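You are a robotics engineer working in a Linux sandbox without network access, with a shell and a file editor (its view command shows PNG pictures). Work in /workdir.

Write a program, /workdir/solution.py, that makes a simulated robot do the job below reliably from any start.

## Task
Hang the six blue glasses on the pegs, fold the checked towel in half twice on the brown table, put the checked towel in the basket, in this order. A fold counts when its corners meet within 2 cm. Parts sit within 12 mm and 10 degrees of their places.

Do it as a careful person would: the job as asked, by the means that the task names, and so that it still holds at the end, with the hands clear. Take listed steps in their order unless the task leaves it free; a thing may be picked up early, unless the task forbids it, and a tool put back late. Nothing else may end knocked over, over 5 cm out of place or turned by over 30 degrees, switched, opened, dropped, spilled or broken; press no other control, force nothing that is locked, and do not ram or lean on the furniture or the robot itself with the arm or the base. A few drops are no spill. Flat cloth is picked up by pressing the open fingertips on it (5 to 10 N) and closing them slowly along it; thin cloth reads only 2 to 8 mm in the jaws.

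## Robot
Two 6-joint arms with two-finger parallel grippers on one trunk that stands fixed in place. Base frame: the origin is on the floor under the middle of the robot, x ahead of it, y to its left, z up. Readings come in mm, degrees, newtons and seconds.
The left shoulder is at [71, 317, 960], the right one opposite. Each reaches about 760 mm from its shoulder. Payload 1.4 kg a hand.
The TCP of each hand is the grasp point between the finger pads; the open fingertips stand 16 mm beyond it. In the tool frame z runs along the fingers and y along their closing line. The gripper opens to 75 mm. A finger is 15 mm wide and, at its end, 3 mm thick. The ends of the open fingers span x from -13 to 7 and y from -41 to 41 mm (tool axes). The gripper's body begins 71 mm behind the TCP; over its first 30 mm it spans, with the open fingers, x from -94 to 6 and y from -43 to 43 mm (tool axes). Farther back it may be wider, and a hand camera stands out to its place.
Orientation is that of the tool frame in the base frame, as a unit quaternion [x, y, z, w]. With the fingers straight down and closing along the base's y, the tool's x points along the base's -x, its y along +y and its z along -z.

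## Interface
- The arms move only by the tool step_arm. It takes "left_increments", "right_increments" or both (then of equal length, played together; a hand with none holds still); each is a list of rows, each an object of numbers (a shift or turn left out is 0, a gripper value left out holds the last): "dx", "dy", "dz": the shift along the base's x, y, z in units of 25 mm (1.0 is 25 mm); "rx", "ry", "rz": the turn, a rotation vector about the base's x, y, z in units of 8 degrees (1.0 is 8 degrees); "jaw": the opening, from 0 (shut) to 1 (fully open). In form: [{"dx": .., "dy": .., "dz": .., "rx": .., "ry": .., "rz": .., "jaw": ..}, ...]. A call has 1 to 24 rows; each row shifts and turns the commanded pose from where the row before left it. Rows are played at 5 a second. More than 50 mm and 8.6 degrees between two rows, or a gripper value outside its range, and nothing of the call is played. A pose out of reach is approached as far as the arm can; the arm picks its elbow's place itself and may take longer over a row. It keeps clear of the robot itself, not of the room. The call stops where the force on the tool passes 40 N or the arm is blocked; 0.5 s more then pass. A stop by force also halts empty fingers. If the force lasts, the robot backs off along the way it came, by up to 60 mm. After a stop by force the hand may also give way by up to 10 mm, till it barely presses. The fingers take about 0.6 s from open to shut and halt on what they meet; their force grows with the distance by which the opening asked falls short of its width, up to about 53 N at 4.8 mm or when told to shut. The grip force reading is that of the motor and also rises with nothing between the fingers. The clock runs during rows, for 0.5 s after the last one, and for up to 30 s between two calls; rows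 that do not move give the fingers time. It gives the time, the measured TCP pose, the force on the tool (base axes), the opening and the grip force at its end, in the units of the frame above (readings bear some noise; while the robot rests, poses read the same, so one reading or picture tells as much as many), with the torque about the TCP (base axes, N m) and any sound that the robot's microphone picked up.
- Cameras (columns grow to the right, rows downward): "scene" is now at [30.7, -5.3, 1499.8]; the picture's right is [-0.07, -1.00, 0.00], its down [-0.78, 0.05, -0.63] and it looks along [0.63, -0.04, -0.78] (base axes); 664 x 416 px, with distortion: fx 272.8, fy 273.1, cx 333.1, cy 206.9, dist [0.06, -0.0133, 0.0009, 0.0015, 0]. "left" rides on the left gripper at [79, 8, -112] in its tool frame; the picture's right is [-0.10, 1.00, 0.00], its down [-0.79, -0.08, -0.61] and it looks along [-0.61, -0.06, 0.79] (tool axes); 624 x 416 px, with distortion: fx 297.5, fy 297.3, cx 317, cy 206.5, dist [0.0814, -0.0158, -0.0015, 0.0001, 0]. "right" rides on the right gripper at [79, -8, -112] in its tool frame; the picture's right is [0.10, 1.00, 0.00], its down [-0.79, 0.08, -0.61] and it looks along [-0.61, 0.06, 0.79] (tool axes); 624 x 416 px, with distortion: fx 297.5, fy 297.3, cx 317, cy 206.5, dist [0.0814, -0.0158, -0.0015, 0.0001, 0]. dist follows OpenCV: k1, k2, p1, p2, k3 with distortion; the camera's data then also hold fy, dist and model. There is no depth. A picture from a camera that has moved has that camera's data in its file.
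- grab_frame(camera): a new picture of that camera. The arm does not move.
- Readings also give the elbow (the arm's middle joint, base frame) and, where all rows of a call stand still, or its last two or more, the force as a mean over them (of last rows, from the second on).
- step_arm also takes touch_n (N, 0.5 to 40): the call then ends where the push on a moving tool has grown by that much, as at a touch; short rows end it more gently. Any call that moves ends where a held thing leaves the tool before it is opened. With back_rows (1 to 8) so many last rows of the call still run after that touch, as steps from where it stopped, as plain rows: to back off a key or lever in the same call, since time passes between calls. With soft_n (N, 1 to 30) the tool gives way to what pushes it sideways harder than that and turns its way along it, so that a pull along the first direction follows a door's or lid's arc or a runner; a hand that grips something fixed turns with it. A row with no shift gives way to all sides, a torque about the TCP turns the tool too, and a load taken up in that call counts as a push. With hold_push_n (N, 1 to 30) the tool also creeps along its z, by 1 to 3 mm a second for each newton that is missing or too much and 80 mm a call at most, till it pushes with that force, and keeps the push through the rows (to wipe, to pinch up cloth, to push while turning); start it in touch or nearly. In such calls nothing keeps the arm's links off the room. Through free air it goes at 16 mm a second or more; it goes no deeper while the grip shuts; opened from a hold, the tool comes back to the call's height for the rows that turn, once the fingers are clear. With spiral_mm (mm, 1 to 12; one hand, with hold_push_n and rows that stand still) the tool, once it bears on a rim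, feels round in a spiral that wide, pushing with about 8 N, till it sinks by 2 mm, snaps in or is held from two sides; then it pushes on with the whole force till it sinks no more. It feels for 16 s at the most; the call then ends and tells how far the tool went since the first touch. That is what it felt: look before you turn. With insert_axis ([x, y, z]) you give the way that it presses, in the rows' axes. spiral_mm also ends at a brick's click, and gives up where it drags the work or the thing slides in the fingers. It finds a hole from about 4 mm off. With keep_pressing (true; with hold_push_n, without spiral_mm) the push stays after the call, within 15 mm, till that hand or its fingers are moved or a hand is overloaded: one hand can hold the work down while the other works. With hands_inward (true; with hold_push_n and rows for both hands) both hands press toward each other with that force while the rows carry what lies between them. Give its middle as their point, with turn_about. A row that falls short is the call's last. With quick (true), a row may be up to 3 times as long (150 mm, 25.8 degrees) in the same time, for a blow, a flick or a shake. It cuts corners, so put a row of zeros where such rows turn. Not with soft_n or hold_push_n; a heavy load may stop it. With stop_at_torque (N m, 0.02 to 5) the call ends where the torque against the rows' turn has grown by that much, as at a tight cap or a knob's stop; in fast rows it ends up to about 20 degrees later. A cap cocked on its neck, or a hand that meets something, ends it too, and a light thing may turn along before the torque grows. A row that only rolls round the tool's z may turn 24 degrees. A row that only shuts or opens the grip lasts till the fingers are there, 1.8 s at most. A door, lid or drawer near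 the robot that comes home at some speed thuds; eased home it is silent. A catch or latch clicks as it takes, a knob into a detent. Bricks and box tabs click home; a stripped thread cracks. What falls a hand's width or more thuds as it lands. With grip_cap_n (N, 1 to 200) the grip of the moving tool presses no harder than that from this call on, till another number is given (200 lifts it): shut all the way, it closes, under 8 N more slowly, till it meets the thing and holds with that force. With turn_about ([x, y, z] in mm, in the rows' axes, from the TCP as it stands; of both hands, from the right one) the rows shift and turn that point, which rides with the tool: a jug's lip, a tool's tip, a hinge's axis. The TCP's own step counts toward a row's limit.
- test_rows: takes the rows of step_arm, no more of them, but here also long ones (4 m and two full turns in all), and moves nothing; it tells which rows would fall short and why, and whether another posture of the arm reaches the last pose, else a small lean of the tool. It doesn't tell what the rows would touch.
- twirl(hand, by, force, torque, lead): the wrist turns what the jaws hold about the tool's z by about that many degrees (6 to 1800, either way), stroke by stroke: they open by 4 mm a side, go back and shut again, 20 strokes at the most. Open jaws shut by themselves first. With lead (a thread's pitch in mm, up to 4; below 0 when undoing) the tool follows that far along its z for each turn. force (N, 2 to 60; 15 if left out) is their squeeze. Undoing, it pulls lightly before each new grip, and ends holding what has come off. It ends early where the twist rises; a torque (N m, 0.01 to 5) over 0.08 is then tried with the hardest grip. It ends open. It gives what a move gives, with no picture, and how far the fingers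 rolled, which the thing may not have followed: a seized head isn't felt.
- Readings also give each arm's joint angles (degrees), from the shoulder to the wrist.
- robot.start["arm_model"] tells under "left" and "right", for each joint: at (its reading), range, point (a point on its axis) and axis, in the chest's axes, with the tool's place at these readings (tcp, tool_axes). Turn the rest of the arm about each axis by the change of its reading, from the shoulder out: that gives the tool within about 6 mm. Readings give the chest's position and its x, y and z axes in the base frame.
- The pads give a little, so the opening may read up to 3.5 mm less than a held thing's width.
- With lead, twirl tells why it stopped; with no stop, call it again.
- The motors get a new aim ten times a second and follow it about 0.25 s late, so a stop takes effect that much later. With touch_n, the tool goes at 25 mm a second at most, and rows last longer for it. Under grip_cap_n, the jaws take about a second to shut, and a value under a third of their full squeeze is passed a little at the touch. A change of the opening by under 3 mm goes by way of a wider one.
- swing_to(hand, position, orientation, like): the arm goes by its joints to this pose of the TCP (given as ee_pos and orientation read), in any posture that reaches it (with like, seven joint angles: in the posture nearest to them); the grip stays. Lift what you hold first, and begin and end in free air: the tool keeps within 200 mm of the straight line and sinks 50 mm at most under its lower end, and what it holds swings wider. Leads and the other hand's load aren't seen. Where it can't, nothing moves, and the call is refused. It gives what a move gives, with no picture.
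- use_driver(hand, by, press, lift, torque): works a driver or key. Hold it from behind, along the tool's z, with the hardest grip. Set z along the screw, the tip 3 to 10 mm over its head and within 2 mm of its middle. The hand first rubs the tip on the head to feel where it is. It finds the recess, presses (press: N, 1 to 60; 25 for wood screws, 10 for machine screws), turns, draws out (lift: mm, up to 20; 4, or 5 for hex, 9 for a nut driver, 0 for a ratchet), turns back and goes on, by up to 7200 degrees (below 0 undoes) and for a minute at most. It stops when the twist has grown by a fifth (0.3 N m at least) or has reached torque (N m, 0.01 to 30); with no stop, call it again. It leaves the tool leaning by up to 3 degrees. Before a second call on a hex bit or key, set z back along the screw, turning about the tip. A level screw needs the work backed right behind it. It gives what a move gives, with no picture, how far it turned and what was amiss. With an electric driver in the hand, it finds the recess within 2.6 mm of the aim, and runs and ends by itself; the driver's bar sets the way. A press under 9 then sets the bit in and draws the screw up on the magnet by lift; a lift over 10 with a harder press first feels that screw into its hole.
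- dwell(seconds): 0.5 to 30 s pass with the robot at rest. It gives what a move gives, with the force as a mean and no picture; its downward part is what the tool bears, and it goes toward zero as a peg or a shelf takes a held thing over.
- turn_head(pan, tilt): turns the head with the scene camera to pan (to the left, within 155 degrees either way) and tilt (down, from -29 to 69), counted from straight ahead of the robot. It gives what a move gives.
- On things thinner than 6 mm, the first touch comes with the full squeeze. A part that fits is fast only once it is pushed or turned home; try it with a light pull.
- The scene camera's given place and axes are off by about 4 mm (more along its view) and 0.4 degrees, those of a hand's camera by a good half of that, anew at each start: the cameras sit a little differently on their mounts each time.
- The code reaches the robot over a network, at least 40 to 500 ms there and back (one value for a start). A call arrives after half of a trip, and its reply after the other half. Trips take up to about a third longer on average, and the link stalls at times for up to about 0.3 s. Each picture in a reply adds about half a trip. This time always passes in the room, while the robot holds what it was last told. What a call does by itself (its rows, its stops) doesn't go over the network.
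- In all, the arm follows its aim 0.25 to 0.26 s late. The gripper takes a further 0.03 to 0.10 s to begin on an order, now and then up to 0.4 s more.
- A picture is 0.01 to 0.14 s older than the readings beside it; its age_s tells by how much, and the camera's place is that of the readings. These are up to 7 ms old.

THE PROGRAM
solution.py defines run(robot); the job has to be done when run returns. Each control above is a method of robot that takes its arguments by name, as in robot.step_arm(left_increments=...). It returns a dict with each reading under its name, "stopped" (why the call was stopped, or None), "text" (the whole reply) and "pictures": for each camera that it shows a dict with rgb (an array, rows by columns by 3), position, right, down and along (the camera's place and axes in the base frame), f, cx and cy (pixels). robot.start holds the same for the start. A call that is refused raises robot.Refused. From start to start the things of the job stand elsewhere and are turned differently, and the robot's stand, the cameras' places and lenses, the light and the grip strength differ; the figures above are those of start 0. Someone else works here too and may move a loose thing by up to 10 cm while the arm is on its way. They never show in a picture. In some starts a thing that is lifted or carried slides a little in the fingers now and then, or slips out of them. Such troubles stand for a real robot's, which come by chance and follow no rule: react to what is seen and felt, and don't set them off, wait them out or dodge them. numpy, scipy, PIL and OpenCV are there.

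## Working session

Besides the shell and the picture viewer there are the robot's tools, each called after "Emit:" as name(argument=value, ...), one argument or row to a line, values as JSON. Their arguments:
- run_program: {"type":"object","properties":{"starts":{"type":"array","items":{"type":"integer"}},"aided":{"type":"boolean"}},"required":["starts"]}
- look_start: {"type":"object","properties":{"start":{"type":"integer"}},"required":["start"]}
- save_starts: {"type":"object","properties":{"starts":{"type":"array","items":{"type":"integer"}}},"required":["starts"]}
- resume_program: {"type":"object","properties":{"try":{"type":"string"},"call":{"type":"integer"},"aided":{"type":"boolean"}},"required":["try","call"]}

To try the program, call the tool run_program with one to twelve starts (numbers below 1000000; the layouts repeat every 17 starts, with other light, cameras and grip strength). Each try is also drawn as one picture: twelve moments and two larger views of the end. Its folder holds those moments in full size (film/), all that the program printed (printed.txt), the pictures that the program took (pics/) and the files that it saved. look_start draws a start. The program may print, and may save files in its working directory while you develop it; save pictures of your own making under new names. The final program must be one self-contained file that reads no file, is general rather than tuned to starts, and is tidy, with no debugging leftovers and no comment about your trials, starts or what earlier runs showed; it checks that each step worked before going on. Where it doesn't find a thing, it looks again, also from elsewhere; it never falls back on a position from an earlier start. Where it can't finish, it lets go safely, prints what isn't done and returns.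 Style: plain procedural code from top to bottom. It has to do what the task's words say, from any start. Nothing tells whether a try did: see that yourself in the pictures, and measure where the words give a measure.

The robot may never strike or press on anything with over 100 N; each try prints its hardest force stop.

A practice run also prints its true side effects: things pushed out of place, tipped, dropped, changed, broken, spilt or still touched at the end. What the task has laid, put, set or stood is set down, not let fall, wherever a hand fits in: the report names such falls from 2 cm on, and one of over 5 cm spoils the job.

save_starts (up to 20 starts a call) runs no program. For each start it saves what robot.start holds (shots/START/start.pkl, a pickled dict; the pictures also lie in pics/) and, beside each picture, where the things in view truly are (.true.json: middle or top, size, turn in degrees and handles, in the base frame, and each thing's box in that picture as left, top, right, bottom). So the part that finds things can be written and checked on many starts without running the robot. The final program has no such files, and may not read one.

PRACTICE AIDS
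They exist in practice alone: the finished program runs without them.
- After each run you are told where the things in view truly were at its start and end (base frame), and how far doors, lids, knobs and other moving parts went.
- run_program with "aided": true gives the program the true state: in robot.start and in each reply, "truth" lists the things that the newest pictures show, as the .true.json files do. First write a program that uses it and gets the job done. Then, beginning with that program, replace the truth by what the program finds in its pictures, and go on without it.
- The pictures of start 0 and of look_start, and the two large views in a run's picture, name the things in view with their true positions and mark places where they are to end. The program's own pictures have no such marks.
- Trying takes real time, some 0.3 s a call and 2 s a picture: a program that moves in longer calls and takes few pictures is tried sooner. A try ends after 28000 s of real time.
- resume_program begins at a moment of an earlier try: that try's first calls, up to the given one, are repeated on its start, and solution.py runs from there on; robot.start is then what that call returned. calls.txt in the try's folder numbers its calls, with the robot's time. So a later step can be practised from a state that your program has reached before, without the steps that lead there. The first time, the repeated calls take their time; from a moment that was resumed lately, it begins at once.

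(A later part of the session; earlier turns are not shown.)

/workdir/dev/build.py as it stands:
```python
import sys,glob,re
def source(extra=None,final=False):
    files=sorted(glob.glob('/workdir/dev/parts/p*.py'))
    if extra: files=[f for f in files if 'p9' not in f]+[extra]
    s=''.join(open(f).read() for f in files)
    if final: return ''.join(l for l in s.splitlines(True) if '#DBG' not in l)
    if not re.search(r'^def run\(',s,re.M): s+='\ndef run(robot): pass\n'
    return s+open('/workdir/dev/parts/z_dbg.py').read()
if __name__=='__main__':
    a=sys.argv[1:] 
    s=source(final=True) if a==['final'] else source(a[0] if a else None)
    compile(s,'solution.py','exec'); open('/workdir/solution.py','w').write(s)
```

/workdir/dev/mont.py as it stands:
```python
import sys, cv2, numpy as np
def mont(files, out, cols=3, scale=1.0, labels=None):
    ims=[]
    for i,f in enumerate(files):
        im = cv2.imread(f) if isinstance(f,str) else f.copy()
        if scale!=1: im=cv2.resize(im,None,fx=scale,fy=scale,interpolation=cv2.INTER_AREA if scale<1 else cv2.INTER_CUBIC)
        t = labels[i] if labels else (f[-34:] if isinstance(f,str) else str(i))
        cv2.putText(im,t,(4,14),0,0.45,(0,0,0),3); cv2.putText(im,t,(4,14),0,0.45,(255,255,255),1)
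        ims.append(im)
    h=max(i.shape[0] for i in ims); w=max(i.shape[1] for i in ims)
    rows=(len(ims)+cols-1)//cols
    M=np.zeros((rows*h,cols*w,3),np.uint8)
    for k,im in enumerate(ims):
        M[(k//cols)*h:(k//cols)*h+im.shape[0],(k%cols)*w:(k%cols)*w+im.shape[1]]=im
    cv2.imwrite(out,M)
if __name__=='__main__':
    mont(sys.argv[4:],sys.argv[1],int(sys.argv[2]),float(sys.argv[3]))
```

```bash
cd /workdir/runs; cat ../dev/s35.sh; for d in 035_*; do echo "== $d"; grep -E "^(SUB|PAD|scoop|PINCH \{'(left|right)': [0-9.]+\}$|pull|DONE|GAP)" $d/log.txt | awk '/^scoop left/{p=1} /^GAP/{print; next} p{print} /^DONE/{p=0}' | cut -c1-170 | head -60; done 2>/dev/null | head -330
```

```text
for d in "$@"; do echo "== $d"; awk '/^   \[/{split($1,a,/[\[\]]/); c=a[2]; if($2 ~ /^t=/) t=substr($2,3)} /^(MISS|CRASH|DONE|MARK|TROUBLE|PUT BACK)/{printf "%s/%d %s\n",c,t,substr($0,1,70)} /^WALK/{printf "  w%s s%d h%d",$2,$4,$6} /^FLAT/{printf " [flat %d]",$3} /^frame/{printf " {%d %d %.2f}",$2,$3,$5} /^GAP/{printf " g"} /^SUB (FOLD2|BASKET)/{printf " %s:%s",$2,$(NF-2)}' $d/log.txt; done
== 035_start163
== 035_start164
GAP left top [25.1  3.7] low 8.78 breadth 150.06 ear 8.11 true diff [ 30.8 -11.9] low [-4.6  9. ]
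GAP right top [-1.2  8.8] low 0 breadth 133.06 ear 5.94 true diff [-8.7 12.8] low [3.3 1.2]
GAP left top [14.2  2.4] low 4.8 breadth 139.58 ear 5.55 true diff [15.2 -3.7] low [-0.7  7.4]
GAP right top [-1.5  8.2] low 0 breadth 135.08 ear 4.15 true diff [-7.2 13. ] low [2.  1.6]
GAP left top [13.6  2.5] low 4.61 breadth 139.35 ear 5.75 true diff [14.5 -3.9] low [-1.3  4.7]
GAP right top [-1.2  8.8] low 0 breadth 134.93 ear 3.9 true diff [-6.7 12.3] low [1.7 2.5]
scoop left az 8.5 tilt 0.0 roll 2
SUB before [[7, 365, 1], [13, 1, 5], [13, 378, 1], [-1, 5, 1]] spread 377 top 764.0
PINCH {'left': 7.1}
SUB scooped [[8, 366, 1], [26, 44, 48], [13, 378, 1], [9, 31, 35]] spread 347 top 798.0
pull 31.89 gap 30.11 disagreement [-1.1  4.3]
SUB pulled [[-4, 15, 1], [6, 364, 51], [2, 2, 1], [-11, 370, 39]] spread 368 top 801.0
SUB down [[-40, -20, 1], [-24, -4, 37], [-34, -32, 1], [-26, 7, 40]] spread 40 top 798.0
SUB swept 42 [[-41, -20, 2], [-23, -41, 2], [-34, -32, 1], [-47, -18, 11]] spread 33 top 781.0
SUB FOLD2 [[-5, 15, 2], [14, -6, 1], [2, 2, 1], [-11, 17, 11]] spread 33 top 781.0
PAD top [-3.7 21.6] ear 13.45 breadth 137.6 0 length 192.66 193.73
SUB pad [[3, 23, 2], [22, 2, 1], [10, 10, 1], [-3, 25, 11]] spread 33 top 781.0
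scoop right az 21.89 tilt 0.0 roll 5
SUB before [[3, 23, 2], [22, 2, 1], [10, 10, 1], [-3, 25, 11]] spread 33 top 781.0
PINCH {'right': 2.5}
SUB scooped [[4, 22, 1], [18, 37, 45], [10, 10, 1], [-6, 38, 33]] spread 32 top 795.0
SUB lifted [[4, 22, 1], [24, 6, 100], [10, 10, 1], [0, 14, 88]] spread 25 top 850.0
SUB over [[-14, 251, 1], [23, 21, 73], [-9, 251, 1], [0, 22, 62]] spread 233 top 823.0
SUB opened [[-14, 251, 1], [29, 0, 5], [-9, 251, 1], [-1, 20, 13]] spread 255 top 806.0
SUB BASKET [[-14, 251, 1], [28, -1, 5], [-9, 251, 1], [-3, 19, 10]] spread 256 top 806.0
PINCH {'right': 8.4}
PINCH {'left': 2.1}
GAP left top [25.9  0.8] low 1.55 breadth 149.22 ear 3.16 true diff [26.9 -6.1] low [-3.3  3.8]
GAP right top [-0.1  3.8] low 0 breadth 130.12 ear 1.94 true diff [-4.   3.1] low [1.7 2.7]
GAP left top [14.7  1.4] low 2.42 breadth 140.84 ear 3.64 true diff [12.2 -2.4] low [-0.6  4.1]
GAP right top [-0.9  4.5] low 0 breadth 130.83 ear 1.75 true diff [-3.9  3.2] low [0.1 3.1]
GAP left top [14.6  1.4] low 1.79 breadth 141.22 ear 3.45 true diff [12.3 -1.5] low [-1.3  0.5]
GAP right top [-0.5  5.2] low 0 breadth 131.68 ear 2.25 true diff [-2.8  3.2] low [-0.7  4.2]
scoop left az 7.26 tilt 0.0 roll 2
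SUB before [[-1, 369, 2], [11, -1, 4], [-1, 0, 1], [2, 373, 1]] spread 374 top 765.0
PINCH {'left': 2.7}
SUB scooped [[-4, 364, 2], [22, 29, 36], [14, 41, 39], [3, 373, 1]] spread 345 top 796.0
pull 27.51 gap 34.49 disagreement [-0.8  2.8]
SUB pulled [[-3, 12, 1], [-3, 359, 39], [-11, 347, 42], [9, 2, 1]] spread 358 top 799.0
SUB down [[-38, -22, 1], [-20, 8, 28], [-29, -4, 30], [-28, -31, 1]] spread 39 top 788.0
SUB swept 42 [[-39, -22, 2], [-23, -50, 9], [-40, -31, 1], [-29, -31, 1]] spread 33 top 789.0
SUB FOLD2 [[-3, 11, 2], [14, -17, 9], [-4, 2, 1], [7, 2, 1]] spread 32 top 788.0
PAD top [-2.   1.5] ear 6.17 breadth 133.9 0 length 185.94 183.75
SUB pad [[-4, 23, 2], [11, -6, 9], [-6, 14, 1], [5, 12, 1]] spread 32 top 788.0
scoop right az 7.41 tilt 0.0 roll 5
SUB before [[-4, 23, 2], [11, -6, 9], [-6, 14, 1], [5, 12, 1]] spread 32 top 788.0
PINCH {'right': 4.2}
SUB scooped [[-3, 21, 1], [13, 27, 24], [-4, 37, 28], [5, 12, 1]] spread 25 top 789.0
SUB lifted [[-3, 19, 2], [13, -6, 82], [-3, 3, 81], [5, 12, 1]] spread 29 top 845.0
SUB over [[-26, 252, 3], [10, 8, 54], [-6, 27, 51], [-26, 257, 1]] spread 252 top 818.0
SUB down [[-71, 208, 2], [-32, -15, 24], [-52, 0, 24], [-71, 214, 1]] spread 233 top 805.0
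SUB swept 42 [[-72, 208, 1], [-29, -67, 19], [-55, -39, 20], [-75, 227, 7]] spread 297 top 804.0
SUB BASKET [[-27, 251, 1], [14, -33, 30], [-6, 25, 28], [-30, 270, 7]] spread 306 top 804.0
== 035_start165
GAP left top [1.4 1.5] low 0 breadth 136.32 ear 0.58 true diff [ 4.2 16.6] low [ 3.2 -5.4]
GAP right top [-1.  -0.4] low 0 breadth 135.61 ear 1.76 true diff [-5.   0.5] low [6.6 4.2]
scoop left az -5.25 tilt 0.0 roll 2
SUB before [[10, 370, 7], [7, 11, 3], [3, -5, 1], [15, 369, 1]] spread 377 top 764.0
PINCH {'left': 5.8}
SUB scooped [[9, 369, 5], [10, 21, 27], [7, 17, 21], [14, 369, 1]] spread 354 top 789.0
pull 45.92 gap 39.0 disagreement [ 0.7 -0.1]
SUB pulled [[2, 6, 5], [13, 354, 30], [9, 358, 23], [7, 3, 1]] spread 355 top 791.0
SUB down [[-36, -25, 3], [-34, 10, 18], [-36, 11, 12], [-31, -27, 1]] spread 38 top 788.0
SUB swept 50 [[-35, -27, 3], [-38, -37, 14], [-41, -38, 21], [-30, -27, 1]] spread 16 top 771.0
SUB FOLD2 [[3, 3, 3], [0, -6, 14], [-4, -6, 21], [7, 3, 1]] spread 14 top 771.0
PAD top [-2.1 -1.4] ear 7.12 breadth 136.66 0 length 187.18 187.03
SUB pad [[9, 19, 3], [7, 10, 14], [3, 10, 21], [13, 20, 1]] spread 14 top 771.0
scoop right az -2.06 tilt 0.0 roll 5
SUB before [[9, 19, 3], [7, 10, 14], [3, 10, 21], [13, 20, 1]] spread 14 top 771.0
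PINCH {'right': 6.0}
SUB scooped [[19, 25, 16], [18, 37, 43], [16, 38, 51], [14, 20, 2]] spread 18 top 801.0
SUB lifted [[12, 20, 7], [15, 8, 99], [14, 9, 108], [13, 20, 1]] spread 13 top 858.0
SUB over [[12, 298, 1], [17, 24, 70], [15, 25, 78], [14, 307, 1]] spread 282 top 828.0
SUB opened [[9, 310, 1], [12, 1, 13], [5, -3, 15], [10, 311, 2]] spread 315 top 805.0
SUB BASKET [[9, 310, 1], [12, 1, 13], [5, -3, 15], [10, 311, 2]] spread 315 top 805.0
GAP left top [20.8  0.3] low 1.94 breadth 147.31 ear 1.72 true diff [21.9 -3.5] low [2.8 1.5]
GAP right top [22.1  8.6] low 0.06 breadth 149.06 ear 2.25 true diff [35.2 15. ] low [3.2 4.8]
GAP left top [12.   0.7] low 1.23 breadth 141.1 ear 2.15 true diff [15.  -2.7] low [1.9 2. ]
GAP right top [12.2  8.4] low -0.95 breadth 140.45 ear 2.42 true diff [24.  16.8] low [3.6 4.1]
GAP left top [10.4  1.4] low 0 breadth 139.0 ear 0.69 true diff [12. -0.] low [ 3.9 -0.7]
GAP right top [5.6 7.2] low 0 breadth 136.91 ear 1.44 true diff [14.9 11.3] low [4.4 1.8]
scoop left az 0.0 tilt 0.0 roll 2
SUB before [[16, -1, 9], [16, 364, 18], [1, 375, 1], [4, -1, 1]] spread 376 top 768.0
PINCH {'left': 2.5}
SUB scooped [[30, 33, 53], [14, 356, 18], [0, 371, 1], [24, 10, 26]] spread 362 top 803.0
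pull 54.72 gap 26.39 disagreement [ 0.4 -0.5]
SUB pulled [[28, 352, 54], [18, 17, 18], [5, 3, 1], [18, 373, 24]] spread 370 top 804.0
SUB down [[-17, 4, 46], [-21, -12, 17], [-32, -29, 1], [-21, 25, 18]] spread 55 top 796.0
SUB swept 50 [[-19, -47, 24], [-23, -22, 13], [-32, -29, 1], [-34, -7, 35]] spread 43 top 785.0
SUB FOLD2 [[18, -16, 27], [14, 8, 13], [5, 2, 1], [3, 24, 35]] spread 42 top 785.0
PAD top [0.9 4.5] ear 26.12 breadth 118.15 0 length 166.52 0
SUB pad [[34, 12, 27], [36, 34, 13], [26, 25, 1], [29, 46, 35]] spread 42 top 785.0
scoop right az -19.65 tilt 0.0 roll 5
SUB before [[34, 12, 27], [36, 34, 13], [26, 25, 1], [29, 46, 35]] spread 42 top 785.0
PINCH {'right': 7.6}
SUB scooped [[68, 64, 23], [57, 66, 31], [27, 26, 2], [68, 82, 51]] spread 58 top 801.0
SUB lifted [[48, 35, 77], [37, 37, 85], [23, 23, 1], [51, 55, 106]] spread 35 top 856.0
SUB over [[41, 30, 48], [31, 39, 56], [13, 238, 35], [44, 52, 76]] spread 210 top 826.0
SUB down [[-5, 1, 12], [-15, 10, 19], [-18, 181, 54], [-5, 15, 48]] spread 180 top 806.0
SUB swept 42 [[-22, -46, 9], [-23, -20, 11], [-19, 180, 53], [-5, -13, 47]] spread 226 top 806.0
SUB BASKET [[16, -4, 8], [21, 23, 11], [26, 223, 53], [26, 16, 46]] spread 227 top 806.0
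PAD top [26.8 15.3] ear 17.32 breadth 0 0 length 0 0
SUB pad [[13, 16, 8], [17, 44, 11], [10, 243, 53], [21, 37, 46]] spread 227 top 806.0
DONE 816.6 30.84
== 035_start166
GAP left top [-1.2  0.9] low 0 breadth 138.47 ear 5.27 true diff [-6.9  9.4] low [ 7.8 -5.1]
GAP right top [0.9 0.5] low 0 breadth 134.23 ear 0.58 true diff [-10.9 -14.1] low [15.  15.7]
GAP left top [-0.7  0.2] low 0 breadth 136.34 ear 0.72 true diff [-16.5 -13.7] low [16.  12.3]
GAP right top [-0.2  3.6] low 0 breadth 134.36 ear 0.72 true diff [-1. 12.] low [ 3.9 -0.5]
GAP left top [-0.4  7.8] low 0 breadth 132.59 ear 8.09 true diff [-6.3 18.1] low [ 8.9 -5.6]
GAP right top [21.3  0.8] low 7.83 breadth 145.09 ear 12.28 true diff [ 12.4 -25.1] low [12.5 24.4]
GAP left top [-0.5  8.2] low 0 breadth 134.16 ear 7.96 true diff [-6.3 18.1] low [ 8.8 -4.6]
GAP right top [14.3 -0.5] low 10.24 breadth 140.13 ear 12.01 true diff [  2.1 -18.9] low [15.8 21.6]
GAP left top [-0.2  8.6] low 0 breadth 133.71 ear 6.85 true diff [-6.  18.2] low [ 7.9 -4. ]
GAP right top [10.4 -1. ] low 0 breadth 136.62 ear 12.22 true diff [ -0.9 -17.3] low [17.2 17.8]
== 035_start167
GAP left top [-0.6  0.9] low 0 breadth 138.79 ear 1.04 true diff [-4.9  6.4] low [16.5 -4.4]
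GAP right top [-1.1 -0.2] low 0 breadth 136.97 ear 0.97 true diff [-4.  -1.8] low [17.1  0.4]
GAP left top [-1.3  4. ] low 0 breadth 131.33 ear 4.29 true diff [-6.9  6.4] low [18.9 -1.6]
GAP right top [20.4 -0.2] low 2.53 breadth 144.65 ear 3.66 true diff [26.  -6.9] low [9.1 2.1]
GAP left top [-1.5  3.7] low 0 breadth 133.06 ear 4.29 true diff [-5.9  6.3] low [19.3 -1. ]
GAP right top [10.8  0.3] low 0 breadth 137.85 ear 0.39 true diff [13.1 -1.2] low [10.1  1.3]
GAP left top [-1.4  0.2] low 0 breadth 136.4 ear 2.39 true diff [-2.9  2.3] low [15.  -0.8]
GAP right top [-0.4  0.1] low 0 breadth 137.89 ear 0.73 true diff [-4.  0.] low [16.6 -1. ]
== 035_start168
== 035_start169
GAP left top [-1.3  8.7] low 0 breadth 134.87 ear 3.81 true diff [-4.9 12.2] low [ 3.2 -2.4]
GAP right top [21.1 -0.4] low 10.28 breadth 146.93 ear 13.79 true diff [ 19.6 -14. ] low [ 1.4 15. ]
GAP left top [-1.2  8.7] low 0 breadth 134.04 ear 4.35 true diff [-5.  12.2] low [ 3.5 -1.7]
GAP right top [15.1 -0.8] low 8.78 breadth 141.41 ear 11.69 true diff [ 12.1 -11.2] low [ 1.4 13. ]
GAP left top [-1.1  8.6] low 0 breadth 133.54 ear 4.15 true diff [-4.9 12.2] low [ 3.1 -2. ]
GAP right top [10.9 -1.7] low 0 breadth 138.55 ear 8.96 true diff [ 8.  -5.8] low [1.5 7.9]
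scoop left az -2.48 tilt 0.0 roll 2
SUB before [[-29, 363, 6], [-2, 10, 8], [3, -2, 1], [-36, 357, 13]] spread 366 top 770.0
PINCH {'left': 3.1}
SUB scooped [[-29, 365, 5], [7, 39, 39], [8, 32, 24], [-35, 357, 13]] spread 334 top 789.0
pull 23.57 gap 84.74 disagreement [0.9 1.4]
SUB pulled [[7, 3, 6], [16, 353, 40], [17, 357, 25], [1, 9, 12]] spread 355 top 790.0
SUB down [[-29, -31, 4], [-31, -20, 29], [-34, -1, 18], [-41, -23, 7]] spread 30 top 803.0
SUB swept 50 [[-30, -38, 1], [-42, -58, 24], [-34, -38, 24], [-43, -24, 2]] spread 34 top 775.0
SUB FOLD2 [[8, -7, 1], [-5, -34, 4], [1, -26, 15], [-5, 8, 3]] spread 42 top 772.0
PAD top [2.6 3.9] ear 1.41 breadth 136.03 0 length 200.48 196.96
SUB pad [[10, 29, 1], [-4, 2, 4], [3, 9, 15], [-3, 44, 3]] spread 42 top 772.0
scoop right az -1.07 tilt 0.0 roll 5
SUB before [[10, 29, 1], [-4, 2, 4], [3, 9, 15], [-3, 44, 3]] spread 42 top 772.0
PINCH {'right': 2.3}
SUB scooped [[8, 41, 1], [12, 31, 28], [9, 45, 46], [-3, 51, 8]] spread 25 top 796.0
SUB lifted [[11, 33, 1], [7, 4, 85], [9, 16, 104], [-1, 47, 10]] spread 44 top 854.0
SUB over [[-137, 224, 1], [9, 5, 47], [9, 17, 68], [-142, 240, 6]] spread 280 top 818.0
SUB opened [[-137, 224, 1], [17, 33, 29], [11, 54, 32], [-140, 235, 5]] spread 256 top 809.0
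SUB BASKET [[-138, 223, 1], [23, -10, 15], [23, 12, 42], [-142, 234, 2]] spread 295 top 810.0
PINCH {'left': 2.0}
PINCH {'right': 2.0}
GAP left top [21.8  0.6] low -0.32 breadth 145.77 ear 2.23 true diff [18.4  4.9] low [-0.  -0.1]
GAP right top [22.9 -0.5] low 0.49 breadth 147.33 ear 0.85 true diff [22.  -1.9] low [-0.9  2.7]
GAP left top [12.4  2. ] low -1.18 breadth 139.37 ear 0.42 true diff [12.9  3.2] low [-2.4 -0.4]
GAP right top [14.6  0.4] low 0.47 breadth 139.72 ear 1.66 true diff [13.   0.8] low [-1.6  1.3]
GAP left top [12.6  1.8] low -1.59 breadth 139.81 ear 0.61 true diff [13.   3.9] low [-1.  -0.9]
GAP right top [13.9 -0.2] low -0.16 breadth 140.1 ear 1.72 true diff [10.9  1.2] low [-1.6  3.1]
scoop left az -0.5 tilt 0.0 roll 2
SUB before [[-13, 361, 6], [12, 3, 10], [-1, -1, 6], [-24, 361, 2]] spread 363 top 765.0
PINCH {'left': 8.2}
SUB scooped [[-13, 361, 6], [16, 28, 31], [4, 25, 18], [-24, 361, 2]] spread 337 top 786.0
pull 40.22 gap 74.33 disagreement [-1.9  2.3]
SUB pulled [[7, 4, 5], [12, 360, 29], [1, 356, 16], [-3, 4, 2]] spread 357 top 785.0
SUB down [[-27, -30, 6], [-27, 9, 22], [-82, 166, 5], [-38, -29, 2]] spread 203 top 789.0
SUB swept 50 [[-27, -38, 2], [-25, -48, 6], [-83, 155, 6], [-38, -29, 1]] spread 211 top 790.0
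SUB FOLD2 [[9, -4, 5], [12, -12, 14], [-51, 187, 5], [-3, 4, 1]] spread 208 top 790.0
== 035_start170
GAP left top [13.4 -0.2] low -1.13 breadth 139.08 ear 1.16 true diff [15.1  1.7] low [-5.6 -3.7]
GAP right top [1.8 1.7] low 0 breadth 136.76 ear 4.73 true diff [-9.   1.1] low [6.7 8.8]
GAP left top [4.1 1. ] low 0 breadth 135.29 ear 1.55 true diff [1.9 3. ] low [ 0.3 -6.3]
GAP right top [1.2 1.6] low 0 breadth 137.29 ear 4.89 true diff [-9.   1.1] low [ 6.9 10.4]
scoop left az -1.23 tilt 0.0 roll 2
SUB before [[2, -3, 7], [5, 359, 8], [0, -6, 1], [14, 359, 3]] spread 367 top 768.0
PINCH {'left': 6.6}
SUB scooped [[13, 7, 21], [5, 359, 8], [10, 9, 15], [14, 359, 3]] spread 352 top 784.0
pull 20.0 gap 81.12 disagreement [ 3.8 -0.6]
SUB pulled [[2, 373, 20], [-2, 14, 7], [-1, 371, 15], [7, 12, 3]] spread 361 top 785.0
SUB down [[-32, 27, 18], [-40, -13, 12], [-34, 26, 12], [-34, -15, 3]] spread 42 top 793.0
SUB swept 50 [[-45, -31, 5], [-41, -17, 4], [-44, -28, 7], [-34, -15, 2]] spread 20 top 787.0
SUB FOLD2 [[-3, -3, 15], [-1, 11, 6], [-3, 1, 16], [6, 12, 2]] spread 18 top 785.0
PAD top [-3.2  4. ] ear 3.4 breadth 132.24 0 length 182.95 183.17
SUB pad [[0, 6, 15], [1, 20, 6], [-1, 10, 16], [8, 21, 2]] spread 18 top 785.0
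scoop right az 3.03 tilt 0.0 roll 5
SUB before [[0, 6, 15], [1, 20, 6], [-1, 10, 16], [8, 21, 2]] spread 18 top 785.0
PINCH {'right': 2.9}
SUB scooped [[-1, 36, 44], [1, 34, 25], [0, 50, 48], [11, 17, 5]] spread 34 top 803.0
SUB lifted [[-4, 17, 100], [-2, 13, 80], [-2, 34, 101], [-4, 6, 4]] spread 28 top 858.0
SUB over [[-1, 29, 74], [4, 23, 52], [3, 50, 75], [-49, 144, 13]] spread 132 top 841.0
SUB opened [[25, 27, 38], [26, 15, 9], [21, 83, 30], [-48, 148, 13]] spread 153 top 789.0
SUB BASKET [[16, 2, 12], [17, 12, 5], [8, 7, 15], [-48, 148, 13]] spread 160 top 785.0
PINCH {'right': 3.9}
PINCH {'right': 2.8}
PINCH {'left': 2.8}
== 035_start171
GAP left top [0.1 1.5] low 0 breadth 135.5 ear 0.16 true diff [1.4 9.9] low [ 1.7 -0.2]
GAP right top [-1.8  1.2] low 0 breadth 134.02 ear 2.29 true diff [-18.4 -18.5] low [18.2 20.6]
scoop left az -5.52 tilt 0.0 roll 2
SUB before [[15, 363, 4], [3, 10, 2], [2, 0, 1], [32, 341, 1]] spread 365 top 772.0
PINCH {'left': 7.0}
SUB scooped [[15, 363, 4], [11, 18, 23], [8, 14, 19], [32, 341, 1]] spread 350 top 783.0
pull 20.0 gap 53.06 disagreement [ 3.1 -2. ]
SUB pulled [[0, 4, 5], [9, 358, 25], [6, 361, 20], [25, 20, 1]] spread 358 top 785.0
SUB down [[-39, -22, 1], [-29, 17, 18], [-30, 22, 13], [-13, -8, 1]] spread 45 top 780.0
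SUB swept 50 [[-42, -25, 1], [-36, -22, 23], [-39, -24, 28], [-13, -8, 1]] spread 33 top 778.0
SUB FOLD2 [[-2, 2, 1], [3, 5, 23], [0, 3, 28], [26, 19, 1]] spread 33 top 778.0
PAD top [-1.4  3.2] ear 4.61 breadth 128.23 0 length 179.59 177.92
SUB pad [[0, 5, 1], [5, 8, 23], [2, 6, 28], [28, 23, 1]] spread 33 top 778.0
scoop right az 1.94 tilt 0.0 roll 5
SUB before [[0, 5, 1], [5, 8, 23], [2, 6, 28], [28, 23, 1]] spread 33 top 778.0
PINCH {'right': 7.0}
SUB scooped [[4, 27, 31], [8, 45, 56], [7, 48, 61], [24, 34, 15]] spread 22 top 811.0
SUB lifted [[6, -1, 91], [12, 19, 114], [11, 24, 118], [28, 2, 74]] spread 28 top 869.0
SUB over [[10, 13, 62], [14, 34, 85], [14, 39, 89], [30, 19, 45]] spread 26 top 840.0
SUB opened [[1, 30, 7], [14, 29, 40], [46, 74, 46], [30, 31, 5]] spread 64 top 798.0
SUB BASKET [[-2, 13, 6], [5, 5, 33], [0, 5, 37], [25, 25, 5]] spread 32 top 787.0
PAD top [  4.8 -11.3] ear 10.12 breadth 122.72 0 length 183.08 187.21
SUB pad [[-6, 34, 6], [2, 25, 33], [-3, 25, 37], [19, 41, 5]] spread 32 top 787.0
DONE 513.6 14.17
== 035_start172
GAP left top [17.7  0.9] low 4.34 breadth 139.4 ear 5.72 true diff [36.2  1.3] low [1.  8.4]
GAP right top [-1.   3.8] low 0 breadth 136.28 ear 5.57 true diff [-19.2  -5.5] low [27.1  8.1]
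GAP left top [13.1 -0.2] low 2.08 breadth 136.79 ear 2.47 true diff [27.5  5.2] low [-0.1  6.3]
GAP right top [-1.1  3.7] low 0 breadth 135.62 ear 5.5 true diff [-19.1  -6.7] low [27.1 11.3]
GAP left top [11.7  0.2] low 2.84 breadth 136.62 ear 3.35 true diff [27.4  5.4] low [-0.6  7.3]
GAP right top [-0.8  4.1] low 0 breadth 135.8 ear 6.52 true diff [-18.3  -6.6] low [26. 12.]
GAP left top [24.7 -0.1] low 5.44 breadth 147.35 ear 12.43 true diff [ 12.8 -21.2] low [17.7 21.2]
GAP right top [13.8  7.5] low -1.19 breadth 134.89 ear 2.57 true diff [21.4 23.8] low [ 9.9 -3.4]
GAP left top [15.3 -1.7] low 8.75 breadth 138.82 ear 12.5 true diff [ -0.1 -15.1] low [18.4 19.9]
GAP right top [2.  2.2] low 0 breadth 130.43 ear 5.73 true diff [ 8.1 21.6] low [14.6 -3.3]
GAP left top [14.6 -2.6] low 10.54 breadth 138.33 ear 13.19 true diff [ -0.6 -16.5] low [18.3 22.5]
GAP right top [2.4 2.6] low 0 breadth 131.33 ear 5.1 true diff [ 9.4 21.3] low [13.  -1.6]
GAP left top [21.3  0.1] low 6.18 breadth 144.2 ear 7.25 true diff [37.   0.6] low [2.4 9.4]
GAP right top [-0.9  5.1] low 0 breadth 132.59 ear 7.73 true diff [-19.3  -5.4] low [26.9 10.7]
GAP left top [14.4 -0.8] low 3.01 breadth 139.3 ear 3.68 true diff [26.3  6.2] low [3.7 7.3]
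GAP right top [-1.1  4.5] low 0 breadth 131.55 ear 7.6 true diff [-19.2  -5.7] low [27.4 12.5]
GAP left top [ 4.  -0.5] low 0 breadth 133.9 ear 2.56 true diff [13.1 12.4] low [6.1 3. ]
GAP right top [-0.9  4.6] low 0 breadth 131.93 ear 7.56 true diff [-19.3  -5.4] low [26.5 12. ]
GAP left top [22.4  0.4] low 6.69 breadth 147.46 ear 8.07 true diff [ 23.4 -10.5] low [ 6.2 10.8]
GAP right top [14.5  5.8] low -1.82 breadth 135.06 ear 2.88 true diff [24.8 23.1] low [ 9.3 -4. ]
GAP left top [ 5.5 -1.7] low 0 breadth 135.1 ear 3.78 true diff [ 4.3 -3.5] low [7.  5.9]
GAP right top [2.  1.4] low 0 breadth 131.07 ear 4.48 true diff [12.2 21.1] low [12.7 -3.7]
== 035_start173
GAP left top [-0.8 -0.1] low 0 breadth 135.16 ear 1.19 true diff [-4.2  2.8] low [14.9 -0.3]
GAP right top [11.   1.5] low 0 breadth 134.75 ear 0.22 true diff [18.1 -1.2] low [ 0.9 -0.8]
GAP left top [-0.4  3.4] low 0 breadth 134.62 ear 0.29 true diff [1.8 6. ] low [10.1  0.3]
GAP right top [-0.4 -0.6] low 0 breadth 136.45 ear 5.31 true diff [-11.5   3.8] low [18.3  1.2]
== 035_start174
```

```bash
cd /workdir/dev; cat parts/p2*; cat t_s.py t_w.py off.py
```

```text
# ---------------------------------------------------------------- cameras

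TABLE_HUE = np.array([0.41, -0.43])     # log(red / green), log(blue / green) of the lit table


def look(camera):
    """A new picture, with the joint readings it was taken at."""
    view = dict(bot.robot.grab_frame(camera=camera)["pictures"][camera], name=camera)
    view["read"] = (np.array(view["position"], float),
                    Rotation.from_matrix([view["right"], view["down"], view["along"]]).as_matrix())
    view["joints"] = {hand: joints(hand) for hand in HANDS}
    view["sides"] = {hand: bot.arm[hand].side for hand in HANDS}
    view["widths"] = {hand: width(hand) for hand in HANDS}
    add_colours(view)
    return correct(view)


def add_colours(view):
    """Log colour ratios u and v, balanced so that the table has its known hue."""
    rgb = cv2.GaussianBlur(view["rgb"].astype(np.float32), (0, 0), 0.8)
    log = np.log(rgb + 8)
    hue = np.dstack([log[..., 0] - log[..., 1], log[..., 2] - log[..., 1]])
    bright = rgb[::3, ::3, 0] > 60
    samples, earlier = hue[::3, ::3][bright], bot.balance.setdefault(view["name"], [])
    mode, radii = TABLE_HUE, (0.25, 0.15, 0.08, 0.06)
    if len(earlier) > 4:
        mode, radii = np.median(earlier, axis=0)[:2], (0.06, 0.06)
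    for radius in radii:
        near = np.linalg.norm(samples - mode, axis=1) < radius
        if near.sum() > 100:
            mode = np.median(samples[near], axis=0)
    level = np.median(rgb[::3, ::3, 0][bright][near]) if near.sum() > 100 else 140.0
    if near.sum() > 2500 or not earlier:
        earlier.append([*mode, level])
    else:
        *mode, level = np.median(earlier, axis=0)
    hue += (TABLE_HUE - mode).astype(np.float32)
    view.update(u=hue[..., 0], v=hue[..., 1], light=rgb / level)


def corrected(view, errors):
    """Place and axes of a camera, given the errors of its arm and of its mount."""
    place, axes = view["read"]
    place, axes = place + errors[-6:-3] @ axes, turn(errors[-3:]) @ axes
    if view["name"] in HANDS:
        hand = view["name"]
        q, side = view["joints"][hand], view["sides"][hand]
        (p0, R0, _), (p1, R1, _) = forward(hand, q), forward(hand, true_joints(q, side, errors))
        place, axes = p1 + R1 @ R0.T @ (place - p0), axes @ R0 @ R1.T
    return place, axes


def correct(view):
    arm = bot.arm.get(view["name"])
    view["place"], view["axes"] = corrected(view, arm.errors if arm else bot.head_error)
    return view


def project(view, points):
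    """Pixels of points; those far outside the view get a pixel outside the picture."""
    X = (np.asarray(points, float) - view["place"]) @ view["axes"].T
    depth = np.maximum(X[..., 2], 1e-6)
    x, y = X[..., 0] / depth, X[..., 1] / depth
    outside = np.hypot(x, y) > 1.8
    x, y = np.where(outside, -1.8, x), np.where(outside, -1.8, y)
    k1, k2, p1, p2, k3 = view["dist"]
    r2 = np.minimum(x * x + y * y, 3.3)
    gain = 1 + r2 * (k1 + r2 * (k2 + r2 * k3))
    return np.stack([view["f"] * (x * gain + 2 * p1 * x * y + p2 * (r2 + 2 * x * x)) + view["cx"],
                     view["fy"] * (y * gain + 2 * p2 * x * y + p1 * (r2 + 2 * y * y)) + view["cy"]], -1)


def sight_lines(view, pixels):
    """Directions of pixels in the camera's own axes, scaled to a depth of 1."""
    if not len(pixels):
        return np.zeros((0, 3))
    K = np.array([[view["f"], 0, view["cx"]], [0, view["fy"], view["cy"]], [0, 0, 1.0]])
    flat = cv2.undistortPoints(np.asarray(pixels, float).reshape(-1, 1, 2), K,
                               np.array(view["dist"], float))[:, 0]
    return np.c_[flat, np.ones(len(flat))]


def on_level(place, axes, lines, z):
    rays = lines @ axes
    return place + rays * ((z - place[2]) / np.minimum(rays[:, 2], -1e-3))[:, None]


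def robot_mask(view):
    """The pixels that the robot itself may cover."""
    mask = np.zeros(view["u"].shape, np.uint8)
    for hand in HANDS:
        q = true_joints(view["joints"][hand], view["sides"][hand], bot.arm[hand].errors)
        tip, R, _ = forward(hand, q)
        half = view["widths"][hand] / 2
        parts = [[(x, side * (half + y), z) for xs, ys, z in (((-14, 4), (-2, 5), 2), ((-30, 8), (-2, 36), -78))
                  for x in xs for y in ys] for side in (-1, 1)]
        parts.append(list(itertools.product((-60, 8), (-62, 62), (-95, -72))))
        for part in parts:
            pixels = project(view, tip + np.array(part) @ R.T)
            if pixels.min() > -150:
                cv2.fillConvexPoly(mask, cv2.convexHull(pixels.astype(np.int32)), 1)
        for ball in arm_balls(hand, q) if hand != view["name"] else []:
            reach, pixel = dist(ball[:3], view["place"]), project(view, ball[:3])
            depth = (ball[:3] - view["place"]) @ view["axes"][2]
            if depth > 0.5 * reach:
                cv2.circle(mask, pixel.astype(int).tolist(), int(view["f"] * ball[3] * reach / depth ** 2), 1, -1)
    return mask > 0


def plan_grid(centre, half, cell):
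    """Points of a square map seen from above; its rows run along x and its columns along y."""
    steps = np.arange(-half, half + cell / 2, cell)
    return np.dstack(np.meshgrid(centre[0] + steps, centre[1] + steps, indexing="ij"))


def from_above(view, layer, grid, z=TABLE, outside=0.0):
    """A layer of a picture, resampled on a map at the height z."""
    pixels = project(view, np.dstack([grid, np.full(grid.shape[:2], z)])).astype(np.float32)
    return cv2.remap(layer.astype(np.float32), pixels[..., 0], pixels[..., 1], cv2.INTER_LINEAR,
                     borderValue=outside)


def disc(radius):
    return cv2.getStructuringElement(cv2.MORPH_ELLIPSE, (2 * int(radius) + 1,) * 2)


def grown(mask, cells):
    return cv2.dilate(mask.astype(np.uint8), disc(cells)) > 0


def shrunk(mask, cells):
    return cv2.erode(mask.astype(np.uint8), disc(cells)) > 0


def biggest(mask, weight=None):
    labels, count = ndi.label(mask)
    sizes = ndi.sum(mask if weight is None else weight, labels, np.arange(1, count + 1))
    return labels == 1 + np.argmax(sizes) if count else mask


def map_point(grid, cell_index):
    return grid[0, 0] + np.asarray(cell_index, float) * (grid[1, 1] - grid[0, 0])


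# ---------------------------------------------------------------- calibration

def table_spots(view):
    """Sight lines to the light spots of the table cloth."""
    grid = plan_grid((600, 50), 640, 2.0)
    plain = np.hypot(view["u"] - 0.39, 0.7 * (view["v"] + 0.44)) < 0.11
    plain = ndi.binary_erosion(ndi.binary_closing(plain, iterations=2), iterations=3)
    known = (from_above(view, plain, grid) > 0.99).astype(np.float32)
    shade = from_above(view, np.log(view["light"][..., :2].sum(2) + 0.05), grid) * known
    fine, coarse = (cv2.GaussianBlur(shade, (0, 0), s) / (cv2.GaussianBlur(known, (0, 0), s) + 1e-3)
                    for s in (2.2, 8))
    spots = (fine - coarse) * known
    peaks = (spots == ndi.maximum_filter(spots, 13)) & (spots > 0.035)
    peaks &= ndi.distance_transform_edt(known) > 5
    found = []
    for i, j in np.argwhere(peaks[6:-6, 6:-6]):
        patch = np.maximum(spots[i:i + 13, j:j + 13] - 0.5 * spots[i + 6, j + 6], 0)
        point = at(map_point(grid, np.array(ndi.center_of_mass(patch)) + (i, j)), TABLE)
        if unit(view["place"] - point)[2] > 0.3:
            found.append(point)
    return sight_lines(view, project(view, found) if found else [])


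def pair_spots(place, axes, lines, marks, within):
    """Pairs (spot of a hand's picture, spot of the scene picture) that lie in the same direction."""
    rays, wanted = lines @ axes, marks - place
    cosine = (rays / np.linalg.norm(rays, axis=1)[:, None]) @ (
        wanted / np.linalg.norm(wanted, axis=1)[:, None]).T
    angle = np.degrees(np.arccos(np.minimum(cosine.max(1), 1)))
    return np.flatnonzero(angle < within), cosine.argmax(1)[angle < within], angle


def first_offsets(hand, views, marks):
    """Joint offsets that give the twist of the tool at which most spots agree."""
    frames = [forward(hand, view["joints"][hand]) for view in views]

    def agreement(twist):
        total = 0.0
        for view, (tip, R, _) in zip(views, frames):
            spin = turn(R @ twist)
            angle = pair_spots(tip + spin @ (view["read"][0] - tip), view["read"][1] @ spin.T,
                               view["spots"], marks, 0)[2]
            total += np.exp(-(angle / 1.8) ** 2).sum()
        return total - 0.01 * np.dot(twist, twist)

    twist = max(itertools.product(np.arange(-7.5, 8, 1.5), repeat=3), key=agreement)
    J = np.vstack([J / [[8], [8], [8], [0.02], [0.02], [0.02]] for _, _, J in frames])
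    wanted = np.concatenate([np.r_[0, 0, 0, R @ twist / 0.02] for _, R, _ in frames])
    return np.linalg.lstsq(J, wanted, rcond=None)[0]


def slopes(function, x, step=0.02):
    """Value of a function and its Jacobian."""
    value = function(x)
    return value, np.array([(function(x + dx) - value) / step for dx in step * np.eye(len(x))]).T


def calibrate(scene, views, tolerance):
    """Find the errors of both arms and of the cameras from spots that two cameras both see."""
    for view in [scene] + views:
        if "spots" not in view:
            view["spots"] = table_spots(view)
    views = [view for view in views if len(view["spots"]) > 1]
    marks = on_level(*scene["read"], scene["spots"], TABLE)
    spread = np.r_[1, 3, 3, 3, 2, 2, [0.8] * 6, 0.15, 0.1, 0.1, 0.3, 0.3, 0.3, [1.5] * 3, [0.2] * 3]
    usual = np.r_[np.zeros(12), 0.1, 0, 0, 0.2, 0.3, 0.1, np.zeros(6)]
    spread, usual = np.r_[spread, spread, 3, 3, 5, [0.35] * 3], np.r_[usual, usual, np.zeros(6)]
    x = usual.copy()
    for k, hand in enumerate(HANDS):
        own = [view for view in views if view["name"] == hand]
        if len(own) < 3 or len(marks) < 6:
            return False
        x[24 * k:24 * k + 6] = first_offsets(hand, own, marks)

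    for within in (3.5, 3.0, 2.5, 2.0, 2.0, 1.6, 1.6):
        normal, pull = np.diag(spread ** -2.0), (usual - x) / spread ** 2
        left_over = {hand: [] for hand in HANDS}
        marks = on_level(*corrected(scene, x[48:]), scene["spots"], TABLE)
        for view in views:
            hand = view["name"]
            used = np.r_[24 * HANDS.index(hand) + np.arange(24), 48:54]
            own, other, _ = pair_spots(*corrected(view, x[used[:24]]), view["spots"], marks, within)

            def misses(errors):
                place, axes = corrected(view, errors[:24])
                X = (on_level(*corrected(scene, errors[24:]), scene["spots"][other], TABLE) - place) @ axes.T
                q = view["joints"][hand]
                tip = forward(hand, true_joints(q, 0, errors))[0] - forward(hand, q)[0]
                return np.r_[(X - view["spots"][own] * X[:, 2:])[:, :2].ravel(), tip / 10]

            miss, J = slopes(misses, x[used])
            slack = J[:, :6] * 0.15
            weight = np.linalg.inv(np.diag(4 + miss ** 2) + slack @ slack.T)
            normal[np.ix_(used, used)] += J.T @ weight @ J
            pull[used] -= J.T @ weight @ miss
            left_over[hand] += list(np.abs(miss[:-3]))
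        x += np.linalg.solve(normal, pull)
    dbg("calib", [(len(m) // 2, round(float(np.median(m)), 2)) for m in left_over.values()], sum(len(v["spots"]) for v in views), len(marks), "\n", x[:24], "\n", x[24:48], x[48:])  #DBG
    for k, hand in enumerate(HANDS):
        bot.arm[hand].errors = x[24 * k:24 * k + 24]
        bot.arm[hand].goal, bot.arm[hand].aim = angles(hand), where(hand)
    bot.head_error = x[48:]
    return all(len(miss) >= 36 and np.median(miss) < tolerance for miss in left_over.values())


def ready_pose(hand):
    """Where a hand waits, clear of the table and of the scene camera's view."""
    return np.array([250.0, 430.0 * SIDES[hand], 1000.0]), tool(30 * SIDES[hand], 25)


def swing_home(hand):
    """Go to the waiting place by the joints, which also makes the motors' aim known again."""
    arm = bot.arm[hand]
    q = read_joints(inverse(hand, ready_pose(hand))[0], 0, arm.errors)
    tip, R, _ = forward(hand, q)
    like = np.zeros(7)
    like[arm.used] = q
    try:
        bot.now = bot.robot.swing_to(hand=hand, position=(tip - R @ TIP).tolist(), like=like.tolist(),
                                     orientation=Rotation.from_matrix(R).as_quat().tolist())
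    except bot.robot.Refused:
        dbg("swing refused")  #DBG
        return
    restart_aim(hand, q, bool(bot.now["stopped"]))
    dbg("swing"); dbg_call([hand])  #DBG


def park(hands=HANDS):
    """Rise, and take the hands back to their waiting places."""
    routes = {}
    for hand in hands:
        p, R = bot.arm[hand].aim
        if dist(p, ready_pose(hand)[0]) > 8 or bot.arm[hand].unsure:
            routes[hand] = [leaned(hand, at(p, max(p[2], 890)), R), ready_pose(hand)]
    try:
        if routes:
            travel(routes, step=44, rest=1)
    except Miss:
        for hand in routes:
            bot.arm[hand].unsure = True
    for hand in 2 * list(hands):
        if bot.arm[hand].unsure:
            swing_home(hand)


def survey():
    """Look at the table from many postures, and calibrate the arms and the cameras with it."""
    travel({hand: [ready_pose(hand)] for hand in HANDS}, step=44)
    bot.now = bot.robot.turn_head(pan=6, tilt=52)
    bot.first_scene, bot.views = look("scene"), []
    stops = [(400, 430, 950, 12, 0, 0), (450, 330, 910, 22, 12, 15), (390, 200, 950, 14, -12, -18),
             (470, 60, 920, 30, 10, 20), (380, -20, 905, 16, 25, -5), (420, 120, 905, 24, -10, 0),
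             (500, 400, 930, 40, 0, -15), (400, 300, 905, 6, 14, 12)]
    for again in (0, 1):
        for x, y, z, tilt, yaw, roll in stops:
            places = {"left": np.array([x + 30 * again, y, z]),
                      "right": np.array([x + 30 * again, y - 370, z])}
            travel({hand: [(p, tool(bearing(hand, p) + yaw, tilt + 6 * again + 10 * (p[1] > 0 and hand == "right"), roll))]
                    for hand, p in places.items()}, step=44, rest=2)
            bot.views += [look(hand) for hand in HANDS]
        if calibrate(bot.first_scene, bot.views, 2.2 + again):
            return
    raise Trouble("the cameras do not agree on where the table is")
import sys
from off import *
# t_s.py cols run[:lo-hi] ... -> crops of the scene pictures after the glasses
ims=[];labs=[]; cols=int(sys.argv[1])
for a in sys.argv[2:]:
    run,_,c=a.partition(':'); lo,hi=map(int,c.split('-')) if c else (141,9999)
    for v in load(run):
        if v['name']=='scene' and lo<=v['call']<=hi:
            m=project(v,np.array([440,20,790.])).astype(int); im=bgr(v).copy()
            t=v['truth'].get('checked towel')
            im=cv2.resize(im[max(m[1]-75,0):m[1]+75,m[0]-100:m[0]+100],(300,225),interpolation=cv2.INTER_CUBIC)
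            if t:
                for i,c in enumerate(t['own_corners']):
                    p=((project(v,np.array(c,float))-m+(100,75))*1.5).astype(int); cv2.putText(im,str(i),tuple((p+(-4,4)).tolist()),0,.45,(255,255,0),1)
            ims.append(im); labs.append(f"{run[9:]} {v['call']}")
mont(ims,'m1.png',cols,1,labs)
import sys
from off import *
# t_w.py cols zoom run:calls -> crops round the true corners nearest to the camera
ims=[];labs=[]; cols=int(sys.argv[1]); half=int(sys.argv[2])
for a in sys.argv[3:]:
    run,c=a.split(':'); want=set()
    for x in c.split(','):
        lo,hi=(x.split('-')*2)[:2] if '-' in x else (x,x); want|=set(range(int(lo),int(hi)+1))
    for v in load(run):
        if v['call'] in want and v['name']!='scene':
            t=v['truth'].get('checked towel'); C=np.array(t['own_corners']); d=np.linalg.norm(C-v['place'],axis=1); near=C[d<d.min()+60]
            m=project(v,near.mean(0)); m=np.clip(m+(0,half*0.45),half,(624-half,416-half)).astype(int); k=390/(2*half)
            im=cv2.resize(bgr(v)[m[1]-half:m[1]+half,m[0]-half:m[0]+half],(390,390),interpolation=cv2.INTER_CUBIC)
            for i,c in enumerate(C):
                p=((project(v,c)-m+half)*k).astype(int); cv2.circle(im,tuple(p.tolist()),3,(255,255,0)); cv2.putText(im,f'{i}:{c[2]-750:.0f}',tuple((p+4).tolist()),0,.4,(255,0,0))
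            ims.append(im); labs.append(f"{run[9:]} {v['call']} {v['name']}")
mont(ims,'m1.png',cols,1,labs)
"""offline: load the current code and the logs"""
import build,sys,pickle,glob,os
from mont import mont
exec(compile(build.source(),'sol','exec'))
DBG.echo=True
class Fake:
    def __init__(s,start): s.start=start
    def grab_frame(s,camera): return dict(pictures={camera:s.pic})
def fake_look(now,cam,pic):
    bot.now=now; bot.robot.pic=pic; return look(cam)
def load(run,cal=True):
    """list of (call, view, truth)"""
    L=pickle.load(open(f'/workdir/runs/{run}/log.pkl','rb'))
    st=L[0]['r']
    if 'arm_model' not in st: st=pickle.load(open('/workdir/shots/3/start.pkl','rb'))
    connect(Fake(st)); now=st; out=[]
    for e in L:
        if 'clock' in e['r']: now=e['r']
        if e['name']=='grab_frame':
            if e['cal']:
                for h in HANDS: bot.arm[h].errors,bot.arm[h].side=e['cal'][h][:2]
                bot.head_error=e['head']
            for cam,p in e['r']['pictures'].items():
                v=fake_look(now,cam,dict(p,rgb=cv2.imdecode(p['rgb'],1))); v['call']=e['call']; v['truth']={t['name']:t for t in e['r'].get('truth') or []}; v['all']=e['r'].get('truth') or []; v['now']=now
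                out.append(v)
    return out
def bgr(v): return cv2.cvtColor(v['rgb'],cv2.COLOR_RGB2BGR).copy()
```

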